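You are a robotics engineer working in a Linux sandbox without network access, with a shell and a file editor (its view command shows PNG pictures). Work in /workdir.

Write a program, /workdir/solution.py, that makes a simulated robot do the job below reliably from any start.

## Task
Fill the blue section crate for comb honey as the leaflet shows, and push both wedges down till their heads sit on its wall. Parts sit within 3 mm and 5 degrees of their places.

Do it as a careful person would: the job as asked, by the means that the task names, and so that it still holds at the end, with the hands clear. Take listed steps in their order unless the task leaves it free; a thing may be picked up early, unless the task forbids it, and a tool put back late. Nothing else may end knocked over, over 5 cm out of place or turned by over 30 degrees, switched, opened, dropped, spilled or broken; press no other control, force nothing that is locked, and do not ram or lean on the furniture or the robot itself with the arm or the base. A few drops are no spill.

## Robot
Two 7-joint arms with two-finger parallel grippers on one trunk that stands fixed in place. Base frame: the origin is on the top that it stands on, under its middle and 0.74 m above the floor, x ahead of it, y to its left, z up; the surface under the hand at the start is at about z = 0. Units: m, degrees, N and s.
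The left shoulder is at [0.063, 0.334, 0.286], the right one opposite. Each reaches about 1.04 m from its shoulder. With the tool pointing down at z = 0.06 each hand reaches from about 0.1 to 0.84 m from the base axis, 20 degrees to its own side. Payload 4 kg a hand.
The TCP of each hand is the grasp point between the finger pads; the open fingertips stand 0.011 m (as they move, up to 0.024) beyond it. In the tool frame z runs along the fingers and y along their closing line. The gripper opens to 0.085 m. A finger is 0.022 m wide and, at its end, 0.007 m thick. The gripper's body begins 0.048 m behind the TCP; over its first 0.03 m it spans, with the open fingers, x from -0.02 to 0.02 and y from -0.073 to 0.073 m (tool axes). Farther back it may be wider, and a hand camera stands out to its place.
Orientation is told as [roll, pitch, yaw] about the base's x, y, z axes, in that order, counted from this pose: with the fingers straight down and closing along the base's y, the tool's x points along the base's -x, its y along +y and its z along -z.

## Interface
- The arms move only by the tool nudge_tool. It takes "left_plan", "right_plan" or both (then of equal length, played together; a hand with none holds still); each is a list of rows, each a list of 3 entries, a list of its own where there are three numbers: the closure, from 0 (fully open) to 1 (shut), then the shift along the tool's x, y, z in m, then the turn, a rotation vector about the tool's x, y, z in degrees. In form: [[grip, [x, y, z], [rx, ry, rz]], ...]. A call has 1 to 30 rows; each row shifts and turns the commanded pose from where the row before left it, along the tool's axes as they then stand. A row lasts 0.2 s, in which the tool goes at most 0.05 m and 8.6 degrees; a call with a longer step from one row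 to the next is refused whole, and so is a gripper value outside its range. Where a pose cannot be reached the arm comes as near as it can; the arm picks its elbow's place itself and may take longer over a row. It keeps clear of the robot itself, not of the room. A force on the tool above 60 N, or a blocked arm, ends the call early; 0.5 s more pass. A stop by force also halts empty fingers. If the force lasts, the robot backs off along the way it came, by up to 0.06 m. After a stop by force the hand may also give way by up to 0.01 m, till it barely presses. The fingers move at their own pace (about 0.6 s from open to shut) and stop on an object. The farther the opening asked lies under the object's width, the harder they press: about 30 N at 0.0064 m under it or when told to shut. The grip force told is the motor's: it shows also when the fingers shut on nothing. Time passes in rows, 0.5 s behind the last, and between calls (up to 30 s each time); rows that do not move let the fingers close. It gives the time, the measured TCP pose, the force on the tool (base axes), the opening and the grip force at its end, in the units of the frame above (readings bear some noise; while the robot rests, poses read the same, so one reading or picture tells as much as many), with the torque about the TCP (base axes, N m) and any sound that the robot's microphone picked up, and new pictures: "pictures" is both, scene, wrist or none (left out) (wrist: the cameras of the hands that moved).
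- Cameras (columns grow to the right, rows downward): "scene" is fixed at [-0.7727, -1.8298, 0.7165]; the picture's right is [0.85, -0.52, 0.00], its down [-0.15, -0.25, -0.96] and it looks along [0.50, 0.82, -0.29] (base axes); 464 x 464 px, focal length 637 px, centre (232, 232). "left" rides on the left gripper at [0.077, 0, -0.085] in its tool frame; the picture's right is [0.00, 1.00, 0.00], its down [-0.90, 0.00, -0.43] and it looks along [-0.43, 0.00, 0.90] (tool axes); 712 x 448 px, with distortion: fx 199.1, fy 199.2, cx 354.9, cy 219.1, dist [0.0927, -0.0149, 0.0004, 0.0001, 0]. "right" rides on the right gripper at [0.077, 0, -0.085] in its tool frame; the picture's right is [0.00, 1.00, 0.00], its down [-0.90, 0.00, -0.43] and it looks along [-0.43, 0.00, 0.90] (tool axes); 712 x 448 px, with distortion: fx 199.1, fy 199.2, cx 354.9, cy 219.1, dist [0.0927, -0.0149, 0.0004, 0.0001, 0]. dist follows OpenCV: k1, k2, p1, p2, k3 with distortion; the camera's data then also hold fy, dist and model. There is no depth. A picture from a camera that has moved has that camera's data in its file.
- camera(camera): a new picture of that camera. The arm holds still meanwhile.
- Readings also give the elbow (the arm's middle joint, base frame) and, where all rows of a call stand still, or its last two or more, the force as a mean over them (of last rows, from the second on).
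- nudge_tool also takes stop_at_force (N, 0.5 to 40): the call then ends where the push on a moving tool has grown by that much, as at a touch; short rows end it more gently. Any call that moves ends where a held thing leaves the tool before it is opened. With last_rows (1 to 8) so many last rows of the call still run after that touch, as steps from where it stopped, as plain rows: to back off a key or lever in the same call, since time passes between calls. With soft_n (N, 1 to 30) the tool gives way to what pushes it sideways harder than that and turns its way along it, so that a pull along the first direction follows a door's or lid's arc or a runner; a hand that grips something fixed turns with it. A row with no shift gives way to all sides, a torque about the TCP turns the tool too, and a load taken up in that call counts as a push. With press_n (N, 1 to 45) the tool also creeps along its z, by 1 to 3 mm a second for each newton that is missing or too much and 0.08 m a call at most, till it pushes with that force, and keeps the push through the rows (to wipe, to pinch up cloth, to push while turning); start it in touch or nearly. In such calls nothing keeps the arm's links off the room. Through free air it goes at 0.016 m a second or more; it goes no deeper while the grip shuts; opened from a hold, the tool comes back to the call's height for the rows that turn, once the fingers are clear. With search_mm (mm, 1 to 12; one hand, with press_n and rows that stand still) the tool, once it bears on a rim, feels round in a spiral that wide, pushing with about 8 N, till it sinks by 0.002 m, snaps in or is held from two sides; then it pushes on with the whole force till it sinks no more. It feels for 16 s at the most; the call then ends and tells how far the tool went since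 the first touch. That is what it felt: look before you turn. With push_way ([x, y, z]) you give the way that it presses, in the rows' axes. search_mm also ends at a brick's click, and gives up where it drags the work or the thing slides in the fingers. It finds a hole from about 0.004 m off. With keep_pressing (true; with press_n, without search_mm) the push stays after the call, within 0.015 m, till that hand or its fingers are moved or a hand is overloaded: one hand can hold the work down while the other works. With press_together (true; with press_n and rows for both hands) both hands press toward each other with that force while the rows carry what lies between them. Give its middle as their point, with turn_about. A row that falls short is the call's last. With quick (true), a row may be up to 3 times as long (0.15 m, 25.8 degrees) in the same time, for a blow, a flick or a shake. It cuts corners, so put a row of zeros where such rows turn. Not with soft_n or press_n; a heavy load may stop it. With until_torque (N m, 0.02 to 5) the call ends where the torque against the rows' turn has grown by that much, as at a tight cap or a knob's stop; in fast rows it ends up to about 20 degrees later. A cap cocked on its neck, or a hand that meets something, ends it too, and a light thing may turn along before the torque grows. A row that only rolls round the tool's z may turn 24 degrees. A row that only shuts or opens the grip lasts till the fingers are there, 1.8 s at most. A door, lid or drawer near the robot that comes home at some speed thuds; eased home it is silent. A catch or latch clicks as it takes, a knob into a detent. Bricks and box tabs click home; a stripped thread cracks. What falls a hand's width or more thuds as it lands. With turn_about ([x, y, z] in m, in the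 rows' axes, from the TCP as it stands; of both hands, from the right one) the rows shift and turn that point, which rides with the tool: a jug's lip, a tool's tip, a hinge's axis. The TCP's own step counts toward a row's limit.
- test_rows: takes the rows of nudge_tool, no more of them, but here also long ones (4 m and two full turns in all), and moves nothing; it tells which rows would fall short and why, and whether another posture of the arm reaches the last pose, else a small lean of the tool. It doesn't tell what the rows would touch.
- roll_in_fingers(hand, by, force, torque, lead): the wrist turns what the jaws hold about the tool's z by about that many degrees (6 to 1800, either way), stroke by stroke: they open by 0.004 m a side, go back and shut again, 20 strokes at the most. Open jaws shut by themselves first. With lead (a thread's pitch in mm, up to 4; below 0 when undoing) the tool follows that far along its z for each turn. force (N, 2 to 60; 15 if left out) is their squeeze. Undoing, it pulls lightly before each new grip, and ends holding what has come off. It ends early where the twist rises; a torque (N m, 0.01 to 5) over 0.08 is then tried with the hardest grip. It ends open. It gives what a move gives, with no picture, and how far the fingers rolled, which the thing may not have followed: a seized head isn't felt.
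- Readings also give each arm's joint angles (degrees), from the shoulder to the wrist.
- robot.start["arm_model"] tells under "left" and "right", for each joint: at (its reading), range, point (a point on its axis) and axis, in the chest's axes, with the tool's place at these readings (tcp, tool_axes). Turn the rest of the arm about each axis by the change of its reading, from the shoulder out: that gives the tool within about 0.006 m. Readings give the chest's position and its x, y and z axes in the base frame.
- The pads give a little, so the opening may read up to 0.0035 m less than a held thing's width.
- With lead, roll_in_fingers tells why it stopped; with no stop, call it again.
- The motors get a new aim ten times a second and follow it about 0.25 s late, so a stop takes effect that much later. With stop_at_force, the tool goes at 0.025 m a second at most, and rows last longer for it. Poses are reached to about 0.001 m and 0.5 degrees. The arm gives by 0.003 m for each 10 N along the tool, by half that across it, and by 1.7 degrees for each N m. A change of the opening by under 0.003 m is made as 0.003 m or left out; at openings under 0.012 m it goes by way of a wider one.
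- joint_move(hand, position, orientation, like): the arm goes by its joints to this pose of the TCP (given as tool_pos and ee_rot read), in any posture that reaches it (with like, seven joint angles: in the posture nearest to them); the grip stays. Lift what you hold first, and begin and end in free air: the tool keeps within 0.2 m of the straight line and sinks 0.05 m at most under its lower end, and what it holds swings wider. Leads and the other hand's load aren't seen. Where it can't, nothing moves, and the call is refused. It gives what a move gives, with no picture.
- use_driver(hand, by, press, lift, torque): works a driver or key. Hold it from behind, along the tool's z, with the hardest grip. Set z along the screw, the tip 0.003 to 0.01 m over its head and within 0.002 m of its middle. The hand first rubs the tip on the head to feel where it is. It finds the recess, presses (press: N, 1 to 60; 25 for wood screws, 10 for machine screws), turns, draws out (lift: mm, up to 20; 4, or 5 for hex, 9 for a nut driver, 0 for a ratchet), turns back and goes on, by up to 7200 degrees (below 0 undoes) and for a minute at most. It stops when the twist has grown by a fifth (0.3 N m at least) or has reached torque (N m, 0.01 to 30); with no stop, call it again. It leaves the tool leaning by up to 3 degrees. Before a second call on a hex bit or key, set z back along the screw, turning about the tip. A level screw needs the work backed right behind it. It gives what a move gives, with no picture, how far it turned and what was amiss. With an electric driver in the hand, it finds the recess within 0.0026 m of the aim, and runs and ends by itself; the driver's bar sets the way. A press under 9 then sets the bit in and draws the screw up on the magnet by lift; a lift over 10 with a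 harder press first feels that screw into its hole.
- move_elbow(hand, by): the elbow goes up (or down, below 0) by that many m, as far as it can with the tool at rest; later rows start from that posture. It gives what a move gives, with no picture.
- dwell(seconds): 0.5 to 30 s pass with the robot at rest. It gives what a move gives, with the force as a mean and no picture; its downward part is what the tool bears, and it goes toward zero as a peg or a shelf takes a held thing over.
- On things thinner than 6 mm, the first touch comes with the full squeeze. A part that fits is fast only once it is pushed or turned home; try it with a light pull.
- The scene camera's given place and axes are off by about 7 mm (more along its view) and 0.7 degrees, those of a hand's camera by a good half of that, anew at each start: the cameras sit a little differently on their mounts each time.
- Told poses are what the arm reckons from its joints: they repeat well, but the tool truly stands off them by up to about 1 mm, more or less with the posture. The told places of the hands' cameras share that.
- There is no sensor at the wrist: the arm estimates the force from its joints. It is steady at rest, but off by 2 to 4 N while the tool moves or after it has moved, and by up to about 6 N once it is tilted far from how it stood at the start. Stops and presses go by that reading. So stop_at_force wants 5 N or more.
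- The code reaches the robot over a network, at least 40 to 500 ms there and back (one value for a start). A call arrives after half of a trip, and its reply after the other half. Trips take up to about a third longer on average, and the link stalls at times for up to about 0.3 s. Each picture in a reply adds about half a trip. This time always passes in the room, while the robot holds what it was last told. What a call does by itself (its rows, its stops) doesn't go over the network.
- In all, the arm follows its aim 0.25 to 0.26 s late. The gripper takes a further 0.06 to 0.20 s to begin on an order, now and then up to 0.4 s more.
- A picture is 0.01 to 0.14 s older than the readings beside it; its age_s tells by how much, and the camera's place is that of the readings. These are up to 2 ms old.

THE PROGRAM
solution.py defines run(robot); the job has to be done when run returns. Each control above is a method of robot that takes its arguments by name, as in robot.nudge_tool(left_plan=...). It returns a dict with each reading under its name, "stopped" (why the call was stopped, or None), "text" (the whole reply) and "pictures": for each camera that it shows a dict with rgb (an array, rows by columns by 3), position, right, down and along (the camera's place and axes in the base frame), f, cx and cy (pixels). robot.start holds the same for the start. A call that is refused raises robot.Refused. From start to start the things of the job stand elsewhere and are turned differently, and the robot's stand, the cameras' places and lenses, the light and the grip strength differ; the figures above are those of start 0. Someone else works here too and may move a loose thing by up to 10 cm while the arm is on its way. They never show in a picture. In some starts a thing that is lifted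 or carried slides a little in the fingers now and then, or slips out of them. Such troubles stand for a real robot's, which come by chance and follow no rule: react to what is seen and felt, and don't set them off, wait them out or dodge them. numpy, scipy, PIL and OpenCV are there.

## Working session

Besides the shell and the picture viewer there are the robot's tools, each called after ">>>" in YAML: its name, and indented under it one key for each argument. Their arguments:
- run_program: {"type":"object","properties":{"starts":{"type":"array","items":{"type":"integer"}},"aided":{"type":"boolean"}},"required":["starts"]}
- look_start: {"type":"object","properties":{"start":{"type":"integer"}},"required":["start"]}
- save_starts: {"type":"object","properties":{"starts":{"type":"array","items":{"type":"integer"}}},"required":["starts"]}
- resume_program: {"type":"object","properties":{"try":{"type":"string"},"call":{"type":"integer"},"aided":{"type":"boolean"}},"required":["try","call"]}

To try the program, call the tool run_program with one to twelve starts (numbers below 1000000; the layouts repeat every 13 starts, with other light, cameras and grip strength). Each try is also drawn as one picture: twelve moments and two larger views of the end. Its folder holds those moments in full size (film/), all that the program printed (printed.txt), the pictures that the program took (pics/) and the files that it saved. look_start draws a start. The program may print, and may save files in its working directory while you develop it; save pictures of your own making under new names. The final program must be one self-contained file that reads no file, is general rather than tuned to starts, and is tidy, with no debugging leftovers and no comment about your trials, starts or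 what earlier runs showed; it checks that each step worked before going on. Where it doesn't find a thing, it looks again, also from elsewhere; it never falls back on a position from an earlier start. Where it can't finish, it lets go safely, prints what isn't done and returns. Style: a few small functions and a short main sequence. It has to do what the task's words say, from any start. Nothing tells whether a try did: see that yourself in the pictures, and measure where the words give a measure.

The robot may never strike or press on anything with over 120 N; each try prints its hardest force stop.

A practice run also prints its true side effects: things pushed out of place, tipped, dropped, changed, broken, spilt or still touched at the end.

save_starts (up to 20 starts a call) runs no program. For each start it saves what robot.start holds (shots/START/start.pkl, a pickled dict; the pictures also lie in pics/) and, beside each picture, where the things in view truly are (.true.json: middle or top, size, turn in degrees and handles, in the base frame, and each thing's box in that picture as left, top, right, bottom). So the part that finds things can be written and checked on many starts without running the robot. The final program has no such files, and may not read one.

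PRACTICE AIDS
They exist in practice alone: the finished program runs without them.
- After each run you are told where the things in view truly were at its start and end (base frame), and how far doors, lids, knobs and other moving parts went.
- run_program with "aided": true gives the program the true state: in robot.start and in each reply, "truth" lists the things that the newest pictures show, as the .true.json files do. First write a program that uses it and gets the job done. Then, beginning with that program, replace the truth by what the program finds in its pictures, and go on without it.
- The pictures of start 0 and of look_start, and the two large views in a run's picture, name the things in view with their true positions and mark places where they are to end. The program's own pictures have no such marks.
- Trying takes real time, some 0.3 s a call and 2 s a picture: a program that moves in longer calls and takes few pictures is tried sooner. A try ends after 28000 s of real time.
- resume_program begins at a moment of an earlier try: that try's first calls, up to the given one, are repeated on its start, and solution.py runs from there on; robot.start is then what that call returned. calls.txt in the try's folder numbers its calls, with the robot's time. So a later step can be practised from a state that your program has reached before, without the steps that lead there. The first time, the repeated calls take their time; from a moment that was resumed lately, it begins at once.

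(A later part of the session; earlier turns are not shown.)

```bash
cd /workdir && cat src/h_job.py
```

```text
# ---------------------------------------------------------------- knowing where things are

STOCK = {"crate": 1, "section": 4, "separator": 1, "follower": 1, "wedge rack": 1, "wedge": 2}


def park_both(cell):
    views = []
    for arm in sorted(cell.arms.values(), key=lambda arm: -abs(arm.tool[1, 3])):
        cell.park(arm)
        views += cell.look(arm)
    return views


def blue_spot(views, bench):
    grid = plane(0.05, 0.01)
    blue = sum(ndimage.gaussian_filter(view.shows("blue", grid), 5) for view in views)
    return grid.reshape(-1, 3)[(blue * (bench.depth(grid) > 0.26)).argmax(), :2]


def get_bearings(cell):
    """Finds the bench and the crate's whereabouts, and learns how the hands' cameras sit and see. Gives the views taken."""
    for arm in cell.arms.values():
        arm.rise(LEAFLET_HEIGHT + 0.03)
    views = cell.start_views + park_both(cell)
    cell.bench = find_bench(views)
    cell.centre = blue_spot(views, cell.bench)
    views += cell.survey(cell.centre, 0.48, 7)
    for arm in cell.arms.values():
        calibrate(arm.camera, views)
        balance(arm.camera, views, cell.bench)
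    cell.bench, cell.start_views = find_bench(views), None
    return [view for view in views if view.camera is not cell.scene_camera]


def missing(cell, kind):
    return STOCK[kind] - sum(thing.kind == kind for thing in (*cell.things, *cell.contents()))


def wanting(cell):
    return [kind for kind in ("crate", *PARTS) if missing(cell, kind)]


def search(cell, views):
    """Adds the missing things that the views show standing."""
    for kind in STOCK:
        if missing(cell, kind) and kind == "wedge":
            for rack in [thing for thing in cell.things if thing.kind == "wedge rack"]:
                cell.things += wedges_in(rack, views, [thing for thing in cell.things if thing is not rack])
        elif missing(cell, kind):
            model = Thing(kind, None, cell.contents() if kind == "crate" else ())
            cell.things += find(views, model, missing(cell, kind), cell.things, cell.bench, cell.centre, 0.6, TURNED_MOUNT)
            fit(views, {thing: seen_from(thing.pose, STANDING) for thing in cell.things}, (), TURNED_MOUNT, BLURS[2:])
        if missing(cell, "crate"):
            return
        cell.centre = cell.crate.pose[:2, 3]
    boards = [thing for kind in ("separator", "follower") for thing in cell.things if thing.kind == kind]
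    if len(boards) == 2 and (rack := rack_under(*boards)):
        cell.things = [thing for thing in cell.things if thing.kind != rack.kind] + [rack]


def search_fallen(cell, views, spot):
    """Adds the missing parts that the views show lying round a spot."""
    for kind in PARTS:
        while missing(cell, kind) and not missing(cell, "crate") and (part := find_fallen(views, kind, cell.room("left"), spot)):
            cell.things.append(part)


def take_stock(cell):
    """Looks the bench over. Forgets what isn't where it was, and searches for what is missing, if need be from other places."""
    views = get_bearings(cell) if cell.start_views else park_both(cell) + cell.survey(cell.centre, 0.48, 7)
    lost = [thing for thing in cell.things if not locate(cell, views, thing) and thing.kind != "board rack"]
    cell.things = [thing for thing in cell.things if thing not in lost]
    search(cell, views)
    lost = [arm.dropped for arm in cell.arms.values() if arm.dropped] + lost
    spots = [(thing.middle[:2], 0.15) for thing in lost[:3]]
    for spot, radius in spots + [(cell.centre + aside * cell.bench.frame[:2, 1], 0.25) for aside in (0, 0.3, -0.3)]:
        if wanting(cell):
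            views += cell.survey(spot, radius, 4)
            search(cell, views)
            search_fallen(cell, views, spot)
    if wanting(cell):
        raise Trouble("can't find the " + " and the ".join(wanting(cell)))
    chart(cell.bench, views, cell.things)


def locate(cell, views, thing):
    """Corrects the pose of a resting thing. Tells whether the views show it."""
    others = [t for t in cell.things if t is not thing] + [arm.held() for arm in cell.arms.values() if arm.load]
    share, seen = best_fit(views, around(thing), others, OTHER_ARM)
    if share > SEEN:
        thing.pose = seen.pose
    return share > SEEN


def confirm(cell, views, thing):
    if not locate(cell, views, thing):
        raise Trouble(f"the {thing.kind} isn't where it was")


def locate_load(cell, views, arm):
    """Corrects how the load sits in the fingers, where it may have slid and swung. Tells whether the views show it."""
    pads, crate = arm.tool @ pose(z=0.012), cell.crate
    firm, loose = (seen_from(arm.load.pose, slack(0.5 + 6 * k, 0.5, 0.5 + 6 * k, 0.4, 0.4 + 4 * k, 0.4))
                   for k in (0, 1 if len(views) > 1 else 0.2))
    slides = [(0, 0, firm, BLURS), (0, 0, loose, BLURS[2:]), (0, 0, loose, BLURS)]
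    slides += [(drop, swing, loose, BLURS) for swing in (0, 8, -8, 16, -16, 26, -26, 38, -38) for drop in (0.003, 0.01)]
    guesses = (({Thing(arm.load.kind, raised(pads @ pose(pitch=swing) @ inv(pads) @ arm.held().pose, -drop)): play,
                 replace(crate): slack(1, 1, 1, 0.2, 0.2, 0.5)}, blurs) for drop, swing, play, blurs in slides)
    share, held, seen = best_fit(views, guesses, [thing for thing in cell.things if thing is not crate], OTHER_ARM, 3)
    if share > SEEN:
        arm.load.pose = inv(arm.tool) @ crate.pose @ inv(seen.pose) @ held.pose
    return share > SEEN


def seated(cell, views, place, limits):
    """Measures a packed part against the crate, and tells whether it sits within a distance and an angle of its place."""
    crate = replace(cell.crate, contents=tuple(part for part in cell.crate.contents if part is not place.part))
    guesses = [({Thing(place.kind, raised(crate.pose @ place.pose, up)): SEATED, replace(crate): SEATED}, blurs)
               for up, blurs in ((0, BLURS[2:]), (0, BLURS), (0.008, BLURS), (0.016, BLURS), (0.024, BLURS))]
    share, part, crate = best_fit(views, guesses, [thing for thing in cell.things if thing.kind != "crate"], OTHER_ARM)
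    seen = inv(crate.pose) @ part.pose
    if share > SEEN:
        cell.pack(place, seen)
    return share > SEEN and (apart(seen, place.pose) < limits).all()


# ---------------------------------------------------------------- the job

MOST_TROUBLES, MOST_FETCHES = 10, 24


def pick(cell, plan):
    arm, part, grasp = cell.arms[plan.hand], plan.part, plan.grasp
    cell.park(cell.arms[other(plan.hand)])
    arm.grip(grasp.width + GAPE)
    cell.travel(arm, plan.over_part)
    for distance in (BACK_OFF, 0):
        confirm(cell, cell.look(arm), part)
        if not arm.feel([part.pose @ grasp.backed(distance)]):
            raise Trouble(f"the hand met something at the {part.kind}")
    arm.take(part, grasp)
    cell.things.remove(part)
    if not arm.feel([raised(arm.tool, 0.06)]):
        raise Trouble(f"the {part.kind} is stuck")
    arm.move(raised(arm.aim, LIFT - 0.06))


def post_watcher(cell, arm, tools):
    """Brings the free hand to where it sees the load from the side, while the arm passes these tool poses."""
    watcher = cell.arms[other(arm.hand)]
    watcher.grip(FULL_OPENING)
    now, low = cell.room(watcher.hand), posture(arm.hand, tools[-1])[0]
    stages = [(now, arm.held().middle - 0.04 * UP)]
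    if np.isfinite(low).all():
        stages.append((replace(now, other_arm=low), tools[-1][:3, 3] * (1, 1, 0) + 0.085 * UP))
    for joints in islice(cell.side_posts(watcher, arm.tool[:3, 1], stages), 4):
        with suppress(Trouble):
            cell.travel(watcher, joints)
            return [watcher]
    return []


def misfit(cell, eyes, goal):
    """Looks, and tells how far the load's farthest corner is from where a pose in the crate's axes puts it."""
    views, arm = cell.look(*eyes), eyes[0]
    confirm(cell, views, cell.crate)
    if not locate_load(cell, views, arm):
        raise Trouble(f"lost sight of the {arm.load.kind} in the hand")
    corners = arm.load.shape.corners.reshape(-1, 3)
    return norm(apply(arm.held().pose, corners) - apply(cell.crate.pose @ goal, corners)).max()


def lower(cell, eyes, legs):
    """Takes the load through the legs of its way in, with a look after each. Tells whether it arrived; if not, it backs out."""
    arm, passed = eyes[0], legs[0][:1]

    def carry(leg):
        return arm.feel([cell.crate.pose @ T @ inv(arm.load.pose) for T in leg], 0.004)

    misfit(cell, eyes, legs[0][0])
    for leg in legs:
        free = carry(leg)
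        off = misfit(cell, eyes, leg[-1])
        if free and 0.002 < off and (len(passed) < 3 or len(leg) == 1):
            free = carry(leg[-1:])
            off = misfit(cell, eyes, leg[-1])
        if off > (0.007 if leg is legs[-1] and arm.load.kind == "wedge" else 0.004) or not (free or leg is legs[-1]):
            carry(passed[::-1])
            return False
        passed = passed + leg
    return True


def insert(cell, plan):
    arm, place = cell.arms[plan.hand], plan.place
    cell.travel(arm, plan.over_place)
    beside = any(mate.part for group in cell.steps if place in group for mate in group)
    planned = place.tools(plan.flip @ plan.grasp.pose, beside)
    eyes = [arm] + post_watcher(cell, arm, [cell.crate.pose @ leg[-1] for leg in planned])
    legs = [[T @ inv(plan.grasp.pose) for T in leg] for leg in planned]
    if not any(lower(cell, eyes, legs) for _ in range(3)):
        raise Trouble(f"the {place.kind} doesn't go in")
    arm.release()
    cell.pack(place, place.pose)
    if not seated(cell, cell.look(*eyes), place, (0.03 if place.kind == "wedge" else 0.007, 10)):
        cell.things.append(Thing(place.kind, cell.crate.pose @ place.part.pose))
        cell.pack(place, None)
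        raise Trouble(f"{place.name} doesn't stay in its place")


def set_down(cell, arm, above, target):
    """Carries the load to a posture above a pose, sets it down there and lets go."""
    cell.travel(arm, above)
    eyes = [arm] + post_watcher(cell, arm, [target @ inv(arm.load.pose)])
    for height in (0.06, 0.037, 0.01, 0):
        locate_load(cell, cell.look(*eyes), arm)
        if not arm.feel([raised(target, height) @ inv(arm.load.pose)]):
            break
    cell.things.append(arm.held().top_up())
    arm.release()


def fetch_next(cell):
    """Brings the next part into the crate or to a stop. If that fails with the part still in the hand, it goes back."""
    if len(cell.tries) >= MOST_FETCHES:
        raise Trouble("too many tries")
    plan = plan_next(cell)
    arm = cell.arms[plan.hand]
    cell.tries.append(plan)
    try:
        pick(cell, plan)
        if isinstance(plan.place, Stop):
            set_down(cell, arm, plan.over_place, cell.crate.pose @ plan.place.pose @ plan.flip)
        else:
            insert(cell, plan)
    except Trouble:
        with suppress(Trouble):
            if arm.load:
                arm.rise()
                cell.park(cell.arms[other(plan.hand)])
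                set_down(cell, arm, plan.over_part, plan.part.pose)
        raise


def press(cell, place):
    """Pushes a wedge down with the shut fingertips till they feel its head sit on the wall."""
    hand, above, touch = plan_press(cell, place)
    arm = cell.arms[hand]
    cell.park(cell.arms[other(hand)])
    arm.grip(0)
    cell.travel(arm, above)
    confirm(cell, cell.look(arm), cell.crate)
    seat = cell.crate.pose @ touch
    arm.feel([raised(seat, 0.035)])
    for force in (20, 35):
        arm.feel([raised(seat, -0.0004 * force)], 0.003, force)
        left = arm.tool[2, 3] - seat[2, 3]
        arm.move(raised(seat, max(left, 0) + 0.005))
        if left < 0.002:
            return arm.move(raised(seat, 0.08))
    raise Trouble("a wedge doesn't go down")


def inspect(cell):
    """Measures the parts in the crate, except the separator, which the sections hide."""
    views = cell.survey(cell.crate.pose[:2, 3], 0.15, 4)
    confirm(cell, views, cell.crate)
    amiss = [place.name for place in cell.places[1:] if not seated(cell, views, place, (0.004, 5))]
    if amiss:
        raise Trouble("out of place: " + ", ".join(amiss))


def free_hands(cell):
    for arm in cell.arms.values():
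        with suppress(Trouble):
            if arm.squeeze > 5:
                arm.release()
            arm.rise(0.24)


def run(robot):
    cell, troubles = Cell(robot, leaflet_steps()), []
    while len(troubles) < MOST_TROUBLES and all(troubles.count(text) < 3 for text in troubles):
        try:
            take_stock(cell)
            while not all(place.part for place in cell.places):
                fetch_next(cell)
            for place in cell.steps[-1]:
                press(cell, place)
            inspect(cell)
            return print("The crate is filled and wedged.")
        except Trouble as trouble:
            print("Trouble:", trouble)
            troubles.append(str(trouble))
            free_hands(cell)
    print("Not done:", ", ".join(place.name for place in cell.places if not place.part) or "seating all parts and the wedges")
```

```bash
cd /workdir && cat src/d_pictures.py src/e_fitting.py src/ea_finding.py
```

```text
# ---------------------------------------------------------------- pictures

BENCH_SHADE = (-0.09, -0.19, 4.7)


def ramp(x, low, high):
    return np.clip((x - low) / (high - low), 0, 1)


def shades(rgb):
    """For each pixel the logarithms of red over green, of blue over green and of its brightness."""
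    r, g, b = np.log(cv2.GaussianBlur(rgb, (0, 0), 0.7) + 6).transpose(2, 0, 1)
    return np.dstack([r - g, b - g, np.maximum(r, g)])


def colour_maps(rgb, cast):
    """How much each pixel looks like each material, from 0 to 1."""
    u, v, light = (shades(rgb) - cast).astype(np.float32).transpose(2, 0, 1)
    lit = ramp(light + v.clip(0), 3.2, 3.6)
    bright = ramp(light, min(5.05, 5.47 - cast[2]), min(5.35, 5.54 - cast[2]))
    pale = bright * ramp(u, -0.14, -0.08) * ramp(u, 0.24, 0.16) * ramp(v, -0.45, -0.35)
    return {"greenish": ramp(u, 0.04, 0) * ramp(u, -0.36, -0.28) * ramp(v, -0.03, -0.08) * ramp(v, -0.42, -0.34) * ramp(light, 5.45, 5.35) * lit,
            "bench": ramp(np.abs(u - BENCH_SHADE[0]), 0.08, 0.06) * ramp(np.abs(v - BENCH_SHADE[1]), 0.08, 0.06) * (1 - bright) * lit,
            "wood": ramp(u, 0.12, 0.2) * ramp(u, 0.5, 0.42) * ramp(v, -0.3, -0.42) * lit,
            "floor": ramp(u, 0.05, 0.1) * ramp(u, 0.34, 0.28) * ramp(v, -0.32, -0.26) * ramp(light, 5.2, 5.0) * lit,
            "blue": ramp(u, -0.1, -0.25) * ramp(v, 0.08, 0.22),
            "pale": pale,
            "cream": np.maximum(pale, ramp(u + 0.1 * bright, 0.01, 0.07) * ramp(u + 0.2 * v, 0.25, 0.17) * ramp(v, -0.08, -0.15) * lit),
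            "green": ramp(u, -0.1, -0.25) * ramp(v, -0.36, -0.48),
            "orange": ramp(u, 0.36, 0.48) * ramp(v, -0.25, -0.38),
            "brown": ramp(u, 0.18, 0.26) * ramp(v, -0.25, -0.36)}


class Lens:
    """A camera's projection."""

    def __init__(self, picture):
        self.focal = np.array([picture["f"], picture.get("fy", picture["f"])])
        self.centre = np.array([picture["cx"], picture["cy"]]) - 0.5
        self.distortion = np.array(picture.get("dist", np.zeros(5)), float)
        self.size = picture["rgb"].shape[1::-1]
        coarse = np.stack(np.meshgrid(*(np.arange(1.5, n, 4) for n in self.size)), -1)
        flat = cv2.undistortPoints(((coarse - self.centre) / self.focal).reshape(-1, 1, 2), np.eye(3), self.distortion)
        self.rays = unit(np.dstack([flat.reshape(coarse.shape), np.ones(coarse.shape[:2])]))

    def pixels(self, local):
        """Pixels of points given in the camera's axes; far off the picture where they are not in front."""
        x, y = np.moveaxis(local[..., :2] / np.maximum(local[..., 2:], 1e-4), -1, 0)
        k1, k2, p1, p2 = self.distortion[:4]
        r = x * x + y * y
        gain = 1 + k1 * r + k2 * r * r
        bent = np.stack([x * gain + 2 * p1 * x * y + p2 * (r + 2 * x * x), y * gain + 2 * p2 * x * y + p1 * (r + 2 * y * y)], -1)
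        return np.where((r < 4.5)[..., None], bent * self.focal + self.centre, -1000)


def told_frame(picture):
    frame = np.eye(4)
    frame[:3] = np.array([picture[k] for k in ("right", "down", "along", "position")]).T
    frame[:3, :3] = Rotation.from_matrix(frame[:3, :3]).as_matrix()
    return frame


class Camera:
    """A camera, its colour cast, and where it sits: in its hand's tool axes, or in the room."""

    def __init__(self, picture, carrier):
        self.lens, self.cast, self.mount = Lens(picture), np.zeros(3), inv(carrier) @ told_frame(picture)


class View:
    """A picture, where it was taken from, and which of its pixels the robot doesn't cover."""

    def __init__(self, camera, rgb, carrier, rods=(), own_hand=None, other_hands=()):
        self.camera, self.lens, self.carrier, self.other_hands = camera, camera.lens, carrier, list(other_hands)
        self.rgb = rgb.astype(np.float32)
        rays = self.lens.rays.reshape(-1, 3)
        covered = own_hand.blocks_way(camera.mount[:3, 3], apply(camera.mount, rays)) if own_hand else np.zeros(len(rays), bool)
        for a, b, radius in rods:
            balls = apply(inv(self.frame), np.linspace(a, b, int(2 * norm(np.subtract(a, b)) / radius) + 2))
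            along = (rays @ balls.T).clip(0)
            covered |= (norm(balls) ** 2 - along ** 2 < radius ** 2).any(1)
        free = cv2.erode((~covered).reshape(self.lens.rays.shape[:2]).astype(np.float32), np.ones((3, 3)))
        self.free = cv2.resize(free, self.lens.size)

    @property
    def frame(self):
        return self.carrier @ self.camera.mount

    @cached_property
    def maps(self):
        return {name: np.uint8(255 * share * self.free) for name, share in colour_maps(self.rgb, self.camera.cast).items()}

    def project(self, points):
        return self.lens.pixels(apply(inv(self.frame), points))

    def shows(self, material, points):
        """How much the picture looks like a material at a two-dimensional array of points."""
        return sample(self.maps[material], self.project(points)) / np.float32(255)


def sample(image, pixels):
    """Picture values at a two-dimensional array of pixels; 0 outside."""
    return cv2.remap(image, pixels.astype(np.float32), None, cv2.INTER_LINEAR)


def plane(z, step, centre=(0.3, 0.0), half=(0.7, 1.1)):
    x, y = (np.arange(c - h, c + h, step) for c, h in zip(centre, half))
    return np.stack(np.broadcast_arrays(x[:, None], y[None, :], z), -1)


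def find_bench(views):
    """The bench, as the strip of its colour with the wooden wall behind it and the floor before it."""
    grid = plane(0.0, 0.012)
    seen = {name: np.max([view.shows(name, grid) for view in views], 0) > 0.7 for name in ("greenish", "wood", "floor")}
    bench = ndimage.binary_opening(seen["greenish"], np.ones((2, 2)))
    cells = [grid[mask][:, :2] for mask in (bench, seen["wood"] & ~bench, seen["floor"] & ~bench)]
    in_room = np.array([v.frame[:2, 3] for v in views] + [s[:2] for s in SHOULDER.values()])
    leeway = [0.05] * len(views) + [0.085] * len(SHOULDER)
    bins, width, wide, narrow = np.arange(-1.6, 1.6, 0.005), round(BENCH_WIDTH / 0.005), 40, 6
    front = np.arange(wide, len(bins) - width - wide)
    back, best = front + width, []
    for angle in np.radians(np.arange(0, 360, 1.0)):
        normal = np.array([np.cos(angle), np.sin(angle)])
        b, w, f = (np.r_[0, np.cumsum(np.histogram(c @ normal, bins)[0])] for c in cells)
        edge = b - w - f
        sharp = sum(s * (edge[i + narrow] - 2 * edge[i] + edge[i - narrow]) for s, i in ((1, front), (-1, back)))
        sides = w[back + wide] - w[back] + f[front] - f[front - wide] - f[back + wide] + f[back]
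        score = (2 * (b[back] - b[front]) + 4 * sharp + sides) * (bins[back] > (in_room @ normal + leeway).max())
        best.append((score.max(), np.degrees(angle), bins[back[score.argmax()]]))
    _, angle, distance = max(best)
    return Bench(pose(yaw=angle) @ pose(distance, yaw=180))


def balance(camera, views, bench):
    """Takes a camera's colour cast from how the bench looks in its views."""
    strip, own = apply(bench.frame, plane(0.0, 0.01, (0.5, 0), (0.17, 1.2))), [view for view in views if view.camera is camera]
    seen = np.vstack([sample(shades(view.rgb), view.project(strip))[view.shows("greenish", strip) > 0.9] for view in own])
    camera.cast = np.median(np.vstack([seen, BENCH_SHADE]), 0) - BENCH_SHADE
    for view in own:
        del view.maps


def chart(bench, views, things):
    """Notes where the bench is bare. Leaflets stand neither there nor where a known thing does."""
    grid = plane(0.0, CHART_STEP, (BENCH_WIDTH / 2, 0), (BENCH_WIDTH / 2, CHART_REACH))
    cells, depth = apply(bench.frame, grid), grid[..., 0]
    free = ndimage.binary_opening(np.max([view.shows("bench", cells) for view in views], 0) > 0.7, np.ones((3, 3)))
    bench.bare = ndimage.distance_transform_edt(free) * CHART_STEP
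    for thing in things:
        free |= thing.shape.distance(apply(inv(thing.pose), cells)) < 0.015
    for post in (*SHOULDER.values(), 0):
        free |= norm((cells - post)[..., :2]) < 0.065
    feet = np.where(free & (depth > LEAFLET_FEET[0] - MM), depth + CHART_STEP, np.inf).min(0).clip(*LEAFLET_FEET)
    bench.stations, bench.feet = grid[0, :, 1], ndimage.maximum_filter1d(feet, 11)

# ---------------------------------------------------------------- fitting shapes to pictures

def slack(x, y, z, roll, pitch, yaw):
    """How far a pose is likely to be off, from mm and degrees, as the stiffness that holds it."""
    return np.diag(np.r_[np.array([x, y, z]) * MM, np.radians([roll, pitch, yaw])] ** -2)


def seen_from(T, stiffness):
    """A slack in the axes of a pose."""
    axes = block_diag(T[:3, :3], T[:3, :3])
    return axes.T @ stiffness @ axes


STANDING, FALLEN = slack(20, 20, 1, 0.2, 0.2, 10), slack(10, 10, 10, 8, 8, 8)
SEATED, FIXED = slack(2, 2, 2, 0.2, 0.2, 1), slack(*[0.001] * 6)
RAW_MOUNT, TURNED_MOUNT = slack(4, 4, 4, 0.4, 0.4, 0.4), slack(0.2, 0.2, 0.2, 0.4, 0.4, 0.4)
KNOWN_MOUNT, OTHER_ARM = slack(0.2, 0.2, 0.2, 0.12, 0.12, 0.12), slack(0.8, 0.8, 0.8, 0.15, 0.15, 0.15)
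BLURS = (5, 2.5, 1.3, 0.8)


def in_sight(view, points, things):
    """Which of the points the view shows, with these things about."""
    eye = view.frame[:3, 3]
    shown = sample(view.free, view.project(points)[None])[0] > 0.99
    points = points + 0.6 * MM * unit(eye - points)
    for shape, T in [(thing.shape, thing.pose) for thing in things] + view.other_hands:
        near = shown & (rod_distance(apply(T, shape.middle[None]), eye, points, shape.radius) < 0)
        shown[near] = ~shape.blocks_way(apply(inv(T), eye[None])[0], apply(inv(T), points[near]))
    return shown


class Trace:
    """The picture's edges across a thing's own, and how the thing's move there as it or the camera moves."""

    def __init__(self, view, thing, things, reach):
        self.view, self.thing = view, thing
        to_camera = inv(view.frame) @ thing.pose
        distance = norm(apply(to_camera, thing.shape.middle[None])[0])
        points, directions = thing.shape.creases(0.003 if distance < 1.3 * view.lens.focal[0] * MM else 0.006)
        grazed = thing.shape.distance(points + 0.006 * unit(inv(to_camera)[:3, 3] - points)) < 0.6 * MM
        shown = in_sight(view, apply(thing.pose, points), things) & ~grazed
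        self.points, self.directions = points[shown], directions[shown]
        self.count = len(self.points)
        if not self.count:
            return
        local = apply(to_camera, self.points)
        self.pixels = view.lens.pixels(local)
        flow = np.stack([view.lens.pixels(local + 1e-5 * axis) - self.pixels for axis in np.eye(3)], -1) / 1e-5
        along = np.einsum("nij,nj->ni", flow, self.directions @ to_camera[:3, :3].T)
        self.weight = np.minimum(norm(along) * 0.002, 1)
        along = unit(along)
        self.across = along[:, ::-1] * (1, -1)
        rate = np.einsum("ni,nij->nj", self.across, flow)
        own, carried = rate @ to_camera[:3, :3], -rate @ view.camera.mount[:3, :3].T
        self.rates = np.c_[own, np.cross(self.points, own), carried, np.cross(apply(view.camera.mount, local), carried)]
        steps = np.arange(-reach - 1, reach + 1.1, 0.5)
        line = self.pixels[:, None] + steps[:, None] * self.across[:, None]
        strip = np.mean([sample(view.rgb, line + k * along[:, None]) for k in (-2, -1, 0, 1, 2)], 0)
        change = norm(strip[:, 2:] - strip[:, :-2])
        before, here, after = change[:, :-2], change[:, 1:-1], change[:, 2:]
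        contrast = here / (norm(strip[:, 2:-2]) + 60)
        self.strength = ((here > before) & (here >= after)) * ramp(contrast, 0.015, 0.08)
        self.offsets = steps[2:-2] + 0.25 * (after - before) / np.maximum(2 * here - before - after, 1e-6)

    def pull(self, motion, blur):
        """For each point, how far across its edge seems to lie, and how surely."""
        fits = self.strength * np.exp(-0.5 * ((self.offsets - (self.rates @ motion)[:, None]) / blur) ** 2)
        total = fits.sum(1)
        return (fits * self.offsets).sum(1) / (total + 1e-9), total / (total + 0.15) * self.weight


def fit(views, slacks, others=(), mount_slack=KNOWN_MOUNT, blurs=BLURS):
    """Moves the things in slacks, and the cameras on their mounts, till their edges lie on those in the views."""
    things, cameras = list(slacks), list(dict.fromkeys(view.camera for view in views))
    stiffness = block_diag(*slacks.values(), *[mount_slack] * len(cameras))
    moved = np.zeros(len(stiffness))
    for blur in blurs:
        traces = [Trace(view, thing, [*things, *others], round(2.5 * blur) + 1) for view in views for thing in things]
        traces = [t for t in traces if t.count]
        columns = [np.r_[6 * things.index(t.thing) + np.arange(6), 6 * (len(things) + cameras.index(t.view.camera)) + np.arange(6)]
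                   for t in traces]
        motion = 0 * moved
        for share in np.linspace(1, 0.6, 8):
            matrix, push = stiffness.copy(), -stiffness @ moved
            for trace, own in zip(traces, columns):
                offset, sure = trace.pull(motion[own], blur * share)
                weighted = trace.rates.T * sure / (0.6 + blur * share) ** 2
                matrix[np.ix_(own, own)] += weighted @ trace.rates
                push[own] += weighted @ offset
            motion = np.linalg.solve(matrix, push)
        moved += motion
        steps = [twist(v) for v in motion.reshape(-1, 6)]
        for thing, step in zip(things, steps):
            thing.pose = thing.pose @ step
        for camera, step in zip(cameras, steps[len(things):]):
            camera.mount = step @ camera.mount


def support(views, thing, others):
    """The share of a thing's edges in view that the pictures show, and how many points tell so."""
    traces = [Trace(view, thing, [thing, *others], 2) for view in views]
    found, count = (sum(values) for values in zip((0, 0), *[(t.pull(np.zeros(12), 0.5)[1].sum(), t.weight.sum()) for t in traces if t.count]))
    return found / (count + 5), count


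def examine(views, slacks, others, mount_slack=KNOWN_MOUNT, blurs=BLURS):
    """Fits the things and tells each one's support. The cameras' mounts stay as they were."""
    mounts = {view.camera: view.camera.mount for view in views}
    fit(views, slacks, others, mount_slack, blurs)
    shares = [support(views, thing, [t for t in (*slacks, *others) if t is not thing])[0] for thing in slacks]
    for camera, mount in mounts.items():
        camera.mount = mount
    return shares


def best_fit(views, guesses, others, mount_slack, least=2):
    """Fits guess after guess till one's first thing is well supported, and gives that support and the guess's things.

    A guess is things with their slacks, and the blurs to use. A later guess has to fit clearly better than the first."""
    tried = []
    for slacks, blurs in guesses:
        shares = examine(views, slacks, others, mount_slack, blurs)
        tried.append((sum(shares) + 0.05 * (not tried), shares[0], *slacks))
        best = max(tried, key=lambda entry: entry[0])
        if len(tried) >= least and best[1] > 0.65:
            break
    return best[1:]


def around(thing):
    """Guesses for a thing that rests about where it is thought to."""
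    thing, resting = thing.levelled(), seen_from(thing.pose, STANDING)
    yield {replace(thing): resting}, BLURS[2:]
    for x, y in (0, 0), (0, 0.008), (0, -0.008), (0.008, 0), (-0.008, 0):
        yield {replace(thing, pose=thing.pose @ pose(x, y)): resting}, BLURS
    if thing.kind in PARTS:
        yield {replace(thing): FALLEN}, BLURS


def calibrate(camera, views):
    """Corrects where a hand's camera sits, by the open fingers' pads in its pictures."""
    view = View(camera, np.mean([v.rgb for v in views if v.camera is camera], 0), np.eye(4))
    pads, told, tried = Thing("open pads", np.eye(4)), camera.mount, []
    for shift in product((-0.004, 0, 0.004), repeat=3):
        camera.mount = pose(*shift) @ told
        fit([view], {pads: FIXED}, (), RAW_MOUNT, (8, *BLURS))
        tried.append((support([view], pads, ())[0], camera.mount))
    camera.mount = max(tried, key=lambda entry: entry[0])[1]

# ---------------------------------------------------------------- finding things

GRID, SEEN = 0.004, 0.5
# The material a thing is told by, the height of its foot, and the height above that at which it shows best.
SIGNS = {"crate": ("blue", 0, 0.05), "section": ("pale", 0, 0.107), "separator": ("orange", 0.01, 0.06),
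         "follower": ("green", 0.01, 0.07), "wedge": ("orange", 0.01, 0.078), "wedge rack": ("brown", 0, 0.008)}


def slice_map(views, material, grid):
    """How much the views agree that there is this material at each point of the grid."""
    seen, total = 0, 0.2
    for view in views:
        pixels, weight = view.project(grid), np.minimum(1, view.lens.focal[0] * 2 * MM / norm(grid - view.frame[:3, 3])) ** 2
        seen, total = seen + weight * sample(view.maps[material], pixels) / 255, total + weight * sample(view.free, pixels)
    return (seen / total).astype(np.float32)


def candidates(views, kind, bench, centre, radius):
    """Poses at which the colours suggest a thing of this kind, the likeliest first."""
    material, foot, height = SIGNS[kind]
    shape = SHAPES[kind]
    grid = plane(foot + height, GRID, centre, (radius + 0.13,) * 2)
    evidence = slice_map(views, material, grid)
    reach = GRID * (int(shape.high[0] / GRID) + 14.5)
    scores, yaws = [], np.arange(0, 180, 5)
    for yaw in yaws:
        distance = shape.distance(apply(pose(yaw=-yaw), plane(height, GRID, (GRID / 2,) * 2, (reach,) * 2)) * (1, 1, 0) + (0, 0, height))
        inside, around = ramp(distance, GRID, 0), ramp(distance, 0.006, 0.012) * (distance < 0.03)
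        scores.append(cv2.filter2D(evidence, -1, inside / inside.sum() - 0.7 * around / around.sum()))
    depth = bench.depth(grid)
    best = np.max(scores, 0) * (depth > 0.18) * (depth < BENCH_WIDTH + 0.03) * (norm(grid[..., :2] - centre) < radius)
    peaks = np.argwhere((best == ndimage.maximum_filter(best, 9)) & (best > 0.05))
    for i, j in sorted(peaks, key=lambda cell: -best[tuple(cell)]):
        yield pose(*grid[i, j, :2], foot, yaw=yaws[np.argmax([s[i, j] for s in scores])])


def vacant(T, things):
    poses = [thing.pose for thing in things] + [thing.pose @ part.pose for thing in things for part in thing.contents]
    return all(apart(taken, T)[0] > 0.03 for taken in poses)


def find(views, model, count, others, bench, centre, radius, mount_slack):
    """Up to so many more things like the model that stand round a centre, and whose edges the views show."""
    tried, found = [], []
    guesses = (T for T in candidates(views, model.kind, bench, centre, radius) if vacant(T, others))
    for guess in islice(guesses, count + 3):
        for flip in (0, 180) if model.kind == "crate" else (0,):
            tried.append(best_fit(views, around(replace(model, pose=guess @ pose(yaw=flip))), others, mount_slack))
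        if sum(share > 0.65 for share, _ in tried) > count - (count == 1):
            break
    for share, thing in sorted(tried, key=lambda entry: -entry[0]):
        if share > SEEN and vacant(thing.pose, [*others, *found]):
            found.append(thing)
    return found[:count]


def wedges_in(rack, views, others):
    """The wedges that stand in the rack. Their heads sit off its middle, away from the side that overhangs."""
    wedges = [Thing("wedge", rack.pose @ pose(x, 0, 0.01)) for x in (-0.035, 0.035)]
    shares = examine(views, {rack: STANDING, **dict.fromkeys(wedges, STANDING)}, others)
    wedges = [wedge for wedge, share in zip(wedges, shares[1:]) if share > SEEN and vacant(wedge.pose, others)]
    if sum(between(rack.pose, wedge.pose)[1] for wedge in wedges) < 0:
        for wedge in wedges:
            wedge.pose = wedge.pose @ pose(yaw=180)
    return wedges


def rack_under(separator, follower):
    """The rack in which the two boards stand, if they do."""
    across = follower.pose[:3, 3] - separator.pose[:3, 3]
    if abs(norm(across) - 0.05) < 0.006 and min(separator.pose[2, 2], follower.pose[2, 2]) > 0.99:
        along = separator.pose[:2, 0] * np.sign(across @ separator.pose[:3, 1])
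        return Thing("board rack", pose(*(separator.pose[:3, 3] + across / 2)[:2], yaw=np.degrees(np.arctan2(along[1], along[0]))))


def plain_bench(view, room):
    """Which pixels should show the bare bench."""
    eye, rays = view.frame[:3, 3], view.lens.rays @ view.frame[:3, :3].T
    ends = eye - eye[2] * rays / np.minimum(rays[..., 2:], -0.01)
    plain = (room.bench.gap(ends + MM * UP) > 0) & (room.bench.depth(ends) < BENCH_WIDTH)
    for thing in room.things:
        plain[plain] = ~thing.shape.blocks_way(apply(inv(thing.pose), eye[None])[0], apply(inv(thing.pose), ends[plain]))
    return cv2.resize(plain.astype(np.float32), view.lens.size)


def tumbles(views, kind, room, centre, radius):
    """Poses, however turned, at which the colours suggest a fallen part. Random ones climb towards them; the worse drop out."""
    shape, random, step = SHAPES[kind], np.random.default_rng(len(views)), 0.005
    material, origin = {"section": "cream", "separator": "brown"}.get(kind, SIGNS[kind][0]), np.r_[np.subtract(centre, radius), -step]
    for view in views:
        view.maps["odd"] = view.maps[material] * (0.65 + 0.35 * plain_bench(view, room)) - 1.5 * np.float32(view.maps["bench"])
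    grids = (plane(z, step, centre, (radius, radius)) for z in np.arange(-step, 0.22, step))
    field = np.dstack([np.where(room.gap(grid) > -MM, slice_map(views, "odd", grid), -0.5) for grid in grids])
    cloud = random.uniform(shape.low - 0.015, shape.high + 0.015, (30000, 3))
    inner, outer = (random.choice(points, 200) for points in (shape.surface(0.008), cloud[np.abs(shape.distance(cloud) - 0.011) < 0.004]))
    points = np.vstack([inner, outer]) - inner.mean(0)
    chance = field.ravel().clip(1e-6).astype(float) ** 3
    poses, scores = np.tile(np.eye(4), (1600, 1, 1)), np.full(1600, -np.inf)
    poses[:, :3, :3] = Rotation.from_quat(random.normal(size=(1600, 4))).as_matrix()
    poses[:, :3, 3] = origin + step * np.transpose(np.unravel_index(random.choice(len(chance), 1600, p=chance / chance.sum()), field.shape))
    for reach, rounds in (0.02, 12), (0.012, 18), (0.008, 30), (0.005, 40), (0.003, 40):
        for _ in range(rounds):
            moves, size = poses.copy(), reach * random.random((len(poses), 1))
            moves[:, :3, 3] += size * random.normal(size=(len(poses), 3))
            moves[:, :3, :3] @= Rotation.from_rotvec(2 * size / shape.radius * random.normal(size=(len(poses), 3))).as_matrix()
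            seen = ndimage.map_coordinates(field, np.moveaxis(apply(moves, points) - origin, -1, 0) / step, order=1, cval=-0.5)
            new = seen[:, :200].mean(1) - 0.7 * seen[:, 200:].clip(0).mean(1)
            poses[new > scores], scores = moves[new > scores], np.maximum(new, scores)
        better = np.argsort(-scores)[:len(poses) // 2]
        poses, scores = poses[better], scores[better]
    poses = poses @ pose(*-inner.mean(0))
    while len(poses):
        yield poses[0]
        poses = poses[shape.distance(apply(inv(poses[0]) @ poses, shape.corners.reshape(-1, 3))).max(1) > 0.015]


def lookalikes(kind, T):
    """Poses at which a part fills nearly the same space."""
    turns = product((0,) if kind == "section" else (0, 180), (0, 90, 180, 270) if kind == "wedge" else (0,))
    return [T @ pose(z=-0.05 * (kind == "follower" and roll > 0)) @ turned(kind, roll=roll, yaw=yaw) for roll, yaw in turns]


def find_fallen(views, kind, room, centre):
    """One more part of a kind that lies round a centre in any way, if the views show it."""
    tried = [(0.6, None)]
    for guess in islice(tumbles(views, kind, room, centre, 0.3), 6):
        for blurs in (8, *BLURS), BLURS[1:]:
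            guesses = [({Thing(kind, T): FALLEN}, blurs) for T in lookalikes(kind, guess)]
            share, part = best_fit(views, guesses, room.things, KNOWN_MOUNT, len(guesses))
            guess = part.pose
            if (room.gap(part.points) > -0.002).mean() > 0.75:
                tried.append((share, part.top_up()))
        if max(share for share, _ in tried) > 0.7:
            break
    return max(tried, key=lambda entry: entry[0])[1]
```

```bash
cd /workdir && cat dev/story.sh dev/brief.sh dev/hooks.py dev/slips.py dev/lib.py dev/show.py dev/ed.py dev/build.py
```

```text
for r in "$@"; do echo "== $r"; grep -E 'PLAN|STOP|TROUBLE|SWING|UNSEATED|DROP|FALLEN|SKIP' runs/$r/log.txt | sed -E 's/PLAN (a|the) //; s/section of the //; s/ grasp \[[^]]*\] z/ z/; s/ x \[.*//; s/STOP (left|right) stopped[^:]*: (.{22}).*/STOP(\2)/; s/ +/ /g; s/\[ /[/g; s/ \]/]/g' | uniq -f1 | cut -c1-130; done
for r in "$@"; do echo "== $r"; grep -E 'PLAN|misfit|STOP|TEXT|TROUBLE|SWING|UNSEATED|STOCK' runs/$r/log.txt | sed -E 's/^\[[0-9]+\] +misfit ([0-9.]+):.*/\1/; s/PLAN (a|the) (.*) \[[-0-9. ]*\] (left|right) effort ([0-9.]+).*/PLAN \2 \3 \4/; s/section of the //; s/STOP (left|right) stopped[^:]*: (.{22}).*/STOP(\2)/; s/ +/ /g' | tr '\n' ' ' | sed -E 's/(\[[0-9]+\] PLAN)/\n\1/g'; echo; done

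# ================================================================ dev hooks
import pickle as _pk, time as _tm, sys as _sys
np.set_printoptions(precision=3, suppress=True, linewidth=200, legacy='1.25')
_N=[0]; _T0=_tm.time(); _LAST={'t':0,'calls':0}; _LOG=open('log.txt','w')
def log(*a): print(f"[{_LAST['t']:.0f}]",*a,file=_LOG,flush=True)
def _md(v): return ' '.join(f'{x:.1f}' for x in np.r_[v[:3]*1000,np.degrees(v[3:])])
def _wrap(owner,name):
    def deco(f):
        if owner is None: old=globals()[name]; globals()[name]=lambda *a,**k:f(old,*a,**k)
        else: old=getattr(owner,name); setattr(owner,name,lambda *a,**k:f(old,*a,**k))
    return deco
@_wrap(Cell,'view')
def _(old,self,name,picture):
    v=old(self,name,picture); v.n=_N[0]; _N[0]+=1; _LAST['cell']=self
    arms={h:dict(tool=a.tool,joints=a.joints,opening=a.opening,mount=a.camera.mount,cast=a.camera.cast,load=a.load and (a.load.kind,a.load.pose)) for h,a in self.arms.items()}
    _pk.dump(dict(name=name,picture=picture,arms=arms,things=[(t.kind,t.pose,[(c.kind,c.pose) for c in t.contents]) for t in self.things],bench=hasattr(self,'bench') and (self.bench.frame,self.bench.stations,self.bench.feet),truth=_LAST.get('truth'),t=_LAST['t']),open(f'v{v.n:03d}.pkl','wb'))
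    return v
@_wrap(Cell,'look')
def _(old,self,*arm):
    class R:
        def __getattr__(s,n): return getattr(robot,n)
        def camera(s,**k):
            r=robot.camera(**k); _LAST['truth']=r.get('truth'); return r
    robot=self.robot; self.robot=R()
    try: return old(self,*arm)
    finally: self.robot=robot
@_wrap(Arm,'read')
def _(old,self,reply):
    old(self,reply); _LAST['t']=reply['time']
    if reply['stopped']: log('  STOP',self.hand,reply['stopped'],'tool',self.tool[:3,3],'F',self.force,'w',self.opening)
    for l in reply['text'].split('\n'):
        if any(k in l for k in('sound','thud','click','short','slip','left the')): log('  TEXT',l[:200])
@_wrap(Cell,'travel')
def _(old,self,arm,goal):
    old(self,arm,goal); log('  travel',arm.hand,goal.round(),'off',(arm.joints-goal).round())
@_wrap(Arm,'swing')
def _(old,self,j):
    old(self,j)
    if norm(links(self.hand,self.joints)[0]-links(self.hand,j)[0])[0]>0.03: log('  SWING OFF',self.hand,j.round(),(self.joints-j).round())
@_wrap(Arm,'feel')
def _(old,self,goal,*a,**k):
    r=old(self,goal,*a,**k); log('  feel',r,'off',_md(between(goal[-1],self.tool)),'F',self.force); return r
@_wrap(Arm,'grip')
def _(old,self,w):
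    old(self,w); log(f'  grip {w*1000:.1f} -> {self.opening*1000:.1f} {self.squeeze}N')
@_wrap(None,'examine')
def _(old,views,slacks,*a,**k):
    before={t:t.pose for t in slacks}; r=old(views,slacks,*a,**k); cell=_LAST['cell']
    if len(views)<=2:
        crate=next((t for t in slacks if t.kind=='crate'),None)
        log(f'  v{views[0].n}{"+"*(len(views)-1)}',' | '.join(f"{t.kind[:3]} {s:.2f} "+(f"at {_md(between(crate.pose,t.pose@pose(yaw=180*((inv(crate.pose)@t.pose)[0,0]<0))))} " if crate and t is not crate else '')+(f"moved {_md(between(before[t],t.pose))}" if len(slacks)==1 or (len(slacks)==2 and t is not crate) else '') for t,s in zip(slacks,r)))
    return r
@_wrap(None,'plan_next')
def _(old,*a,**k):
    p=old(*a,**k); log('PLAN',p.place.name,p.place.pose[:3,3],f'w{p.grasp.width*1000:.0f}',p.hand,f'effort {p.effort:.1f} part',p.part.pose[:3,3],'grasp',p.grasp.pose[:3,3],'z',p.grasp.pose[:3,2],'x',p.grasp.pose[:3,0],'real',round(_tm.time()-_T0),'cpu',round(_tm.process_time()),'MB',__import__('resource').getrusage(0).ru_maxrss//1000); return p
@_wrap(None,'seated')
def _(old,cell,views,place,lim):
    r=old(cell,views,place,lim); log('SEATED' if r else 'UNSEATED',place.kind,_md(between(place.pose,place.part.pose))); return r
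@_wrap(None,'take_stock')
def _(old,cell):
    log('STOCK'); old(cell); log('  stock:',' | '.join(f'{t.kind} {t.pose[:3,3]} {np.degrees(np.arctan2(t.pose[1,0],t.pose[0,0])):.0f}'+(f' TILT {np.degrees(np.arccos(t.pose[2,2])):.0f}' if t.pose[2,2]<0.999 else '') for t in cell.things))
@_wrap(Trouble,'__init__')
def _(old,self,*a):
    old(self,*a); log('TROUBLE',*a)
@_wrap(None,'misfit')
def _(old,cell,eyes,goal):
    r=old(cell,eyes,goal); log(f'  misfit {r*1000:.1f}:',_md(between(cell.crate.pose@goal@pose(yaw=180*(goal[0,0]<0)),eyes[0].held().pose@pose(yaw=180*(goal[0,0]<0))))); return r
@_wrap(None,'find_fallen')
def _(old,views,kind,*a):
    t=old(views,kind,*a); log('FALLEN',kind,f'v{views[-1].n}',t and f'{t.middle} up {t.pose[2,:3]} low {t.points[:,2].min():.4f}'); return t

# ---- dev: lets parts slip on their way, to practise the recovery
_DROP={}
@_wrap(Cell,'travel')
def _(old,cell,arm,goal):
    k=sum(bool(p.part) for p in cell.places)+_DROP['skipped']
    if not (arm.load and k in _DROP['at']): return old(cell,arm,goal)
    _DROP['at'].remove(k); rnd=_DROP['rnd']
    way=joint_line(route(cell.room(arm.hand),arm.hand,arm.joints,goal,arm.points(),arm.load),1)
    i=min(int(rnd.uniform(0.03,0.8)*len(way)),len(way)-1); old(cell,arm,way[i])
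    d=links(arm.hand,way[min(i+4,len(way)-1)])[2][0][:3,3]-arm.tool[:3,3]; d=unit(d)*0.006*(norm(d)>0.004)
    load,a=arm.load,arm.closure; log('DROP',load.kind,arm.held().middle); arm.load=None; arm.closure=max(0,1-(arm.opening+0.006)/0.085)
    arm.follow([pose(*d*j)@arm.aim for j in (1,2,3,3,3)]); arm.load=load; arm.closure=a; arm.follow([arm.aim]); arm.follow([arm.aim])
    raise Trouble('did not fall')
def run(robot):
    rnd=np.random.default_rng(int(abs(robot.start['left_tool_pos'][0]+robot.start['right_tool_pos'][1])*1e5)+SEED)
    _DROP.update(rnd=rnd,skipped=0,at={rnd.choice([0,5]),rnd.integers(1,5),rnd.integers(6,8)})
    cell,troubles=Cell(robot,leaflet_steps()),[]
    while len(troubles)<12:
        try:
            take_stock(cell)
            while not all(place.part for place in cell.places): fetch_next(cell)
            if not _DROP['skipped']:
                for place in cell.steps[-1]: press(cell,place)
                inspect(cell)
            return print('end, skipped',_DROP['skipped'])
        except Trouble as t:
            print('Trouble:',t); troubles.append(str(t)); free_hands(cell)
            empty=[p for p in cell.places if not p.part]
            if empty and troubles[-2:]==[str(t)]*2:
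                p=empty[0]; log('SKIP',p.name); print('skip',p.name); _DROP['skipped']+=1; troubles.append(''); STOCK[p.kind]-=1
                cell.places.remove(p); [g.remove(p) for g in cell.steps if p in g]
                odd=[x for x in cell.things if x.kind==p.kind]
                if missing(cell,p.kind)<0:
                    x=min(odd,key=lambda x:x.pose[2,2]); x.kind,x.contents='junk',(Thing(p.kind,np.eye(4)),)
SHAPES['junk']=Solid([block((-1,1),(-1,1),(0,1))]); SEED=1
import glob,pickle,sys,json
sys.path.insert(0,'/workdir/dev')
for f in sorted(glob.glob('/workdir/src/*.py')): exec(compile(open(f).read(),f,'exec'))
from lay import layout,WALL
np.set_printoptions(precision=3,suppress=True,linewidth=200)
from types import SimpleNamespace as NS
K={'section crate':'crate','honey section':'section','slotted separator':'separator','follower board':'follower','wedge':'wedge','wedge rack':'wedge rack','board rack':'board rack'}
def true_things(s):
    return [Thing(K[t['name']],pose(t['centre'][0],t['centre'][1],t['foot_top_z'][0],yaw=t['yaw'])) for t in layout(s%13) if K.get(t['name']) in SHAPES]
def load_run(run,which=None,told=False):
    """views of a run, rebuilt offline"""
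    fs=sorted(glob.glob(f'/workdir/runs/{run}/v*.pkl')); cams={}; views=[]
    for i,f in enumerate(fs):
        if i>2 and which is not None and i not in which: continue
        d=pickle.load(open(f,'rb')); n=d['name']
        if n not in cams: cams[n]=Camera(d['picture'],np.eye(4) if n=='scene' else d['arms'][n]['tool'])
        if which is not None and i not in which: continue
        c=NS(arms={h:NS(camera=cams.get(h),**a) for h,a in d['arms'].items()},scene_camera=cams.get('scene'))
        v=Cell.view(c,n,d['picture']); v.d=d; v.n=i; v.name=n
        if told and n!='scene': v.carrier=told_frame(d['picture'])@inv(cams[n].mount)
        views.append(v)
    return views
def draw(view,things,scale=2,others=(),box=None):
    im=cv2.resize(view.rgb[...,::-1].astype(np.uint8),None,fx=scale,fy=scale,interpolation=cv2.INTER_CUBIC)
    for t in things:
        tr=Trace(view,t,[*things,*others],2)
        if not tr.count: continue
        sure=tr.pull(np.zeros(12),0.5)[1]/tr.weight
        for p,s in zip((tr.pixels+0.5)*scale-0.5,sure): cv2.circle(im,tuple(int(round(x)) for x in p),0 if scale<3 else 1,(0,255,0) if s>0.5 else (255,0,255),-1)
    return im[::-1,::-1].copy() if view.camera.lens.size[0]>500 else im
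def tile(ims,cols,out='/tmp/m.png'):
    H=max(i.shape[0] for i in ims);W=max(i.shape[1] for i in ims)
    ims=[np.pad(i,((0,H-i.shape[0]),(0,W-i.shape[1]),(0,0))) for i in ims]
    while len(ims)%cols: ims.append(ims[0]*0)
    cv2.imwrite(out,np.vstack([np.hstack(ims[i:i+cols]) for i in range(0,len(ims),cols)]).astype(np.uint8))
def mmdeg(v): return np.r_[v[:3]*1000,np.degrees(v[3:])].round(2)
SURVEYS=sorted((g.split('/')[-1] for g in glob.glob('/workdir/runs/009_*')+glob.glob('/workdir/runs/010_*')),key=lambda r:int(r.split('start')[1])%13)
def start_of(run): return int(run.split('start')[1])
def load_view(run,n):
    """one view with the state it was taken in -> view, things, held"""
    import os
    run=glob.glob(f'/workdir/runs/{run}*')[0] if '/' not in run and not os.path.isdir(f'/workdir/runs/{run}') else f'/workdir/runs/{run}'
    d=pickle.load(open(f'{run}/v{n:03d}.pkl','rb')); name=d['name']; a=d['arms'][name]
    cam=Camera(d['picture'],a['tool']); cam.mount=a['mount']; cam.cast=a.get('cast',cam.cast)
    c=NS(arms={h:NS(camera=cam,**x) for h,x in d['arms'].items()})
    v=Cell.view(c,name,d['picture']); v.d=d; v.n=n; v.name=name
    things=[Thing(t[0],t[1],tuple(Thing(*c) for c in t[2]) if len(t)>2 else ()) for t in d['things']]
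    return v,things,a['load'] and Thing(a['load'][0],a['tool']@a['load'][1])
# show.py scale cols run:n ...   (state as before the look)
exec(open('/workdir/dev/lib.py').read())
ims=[]
for a in sys.argv[3:]:
    run,ns=a.split(':')
    for n in ns.split(','):
        v,th,held=load_view(run,int(n)); k=float(sys.argv[1])
        im=draw(v,th+([held] if held else []),k); im=im[:,int(130*k):-int(130*k)].copy(); cv2.putText(im,f'{run}:{n}',(3,14),0,0.5,(255,255,255),1); ims.append(im)
tile(ims,int(sys.argv[2]))
def sub(p,*pairs):
    p='/workdir/'+p; s=open(p).read()
    for a,b in pairs:
        assert a in s,(p,a)
        s=s.replace(a,b)
    open(p,'w').write(s)
def cut(p,a,b,new):
    """replace from marker a up to marker b (None: the end)"""
    p='/workdir/'+p; s=open(p).read(); i=s.index(a); j=len(s) if b is None else s.index(b,i+1)
    open(p,'w').write(s[:i]+new+s[j:])
import glob,sys
s=''.join(open(f).read().rstrip('\n')+'\n\n' for f in sorted(glob.glob('/workdir/src/*.py'))).rstrip('\n')+'\n'
for f in sys.argv[1:]: s+=open('/workdir/dev/'+f+'.py').read()
open('/workdir/solution.py','w').write(s); compile(s,'s','exec'); print(len(s.split('\n')),'lines')
```

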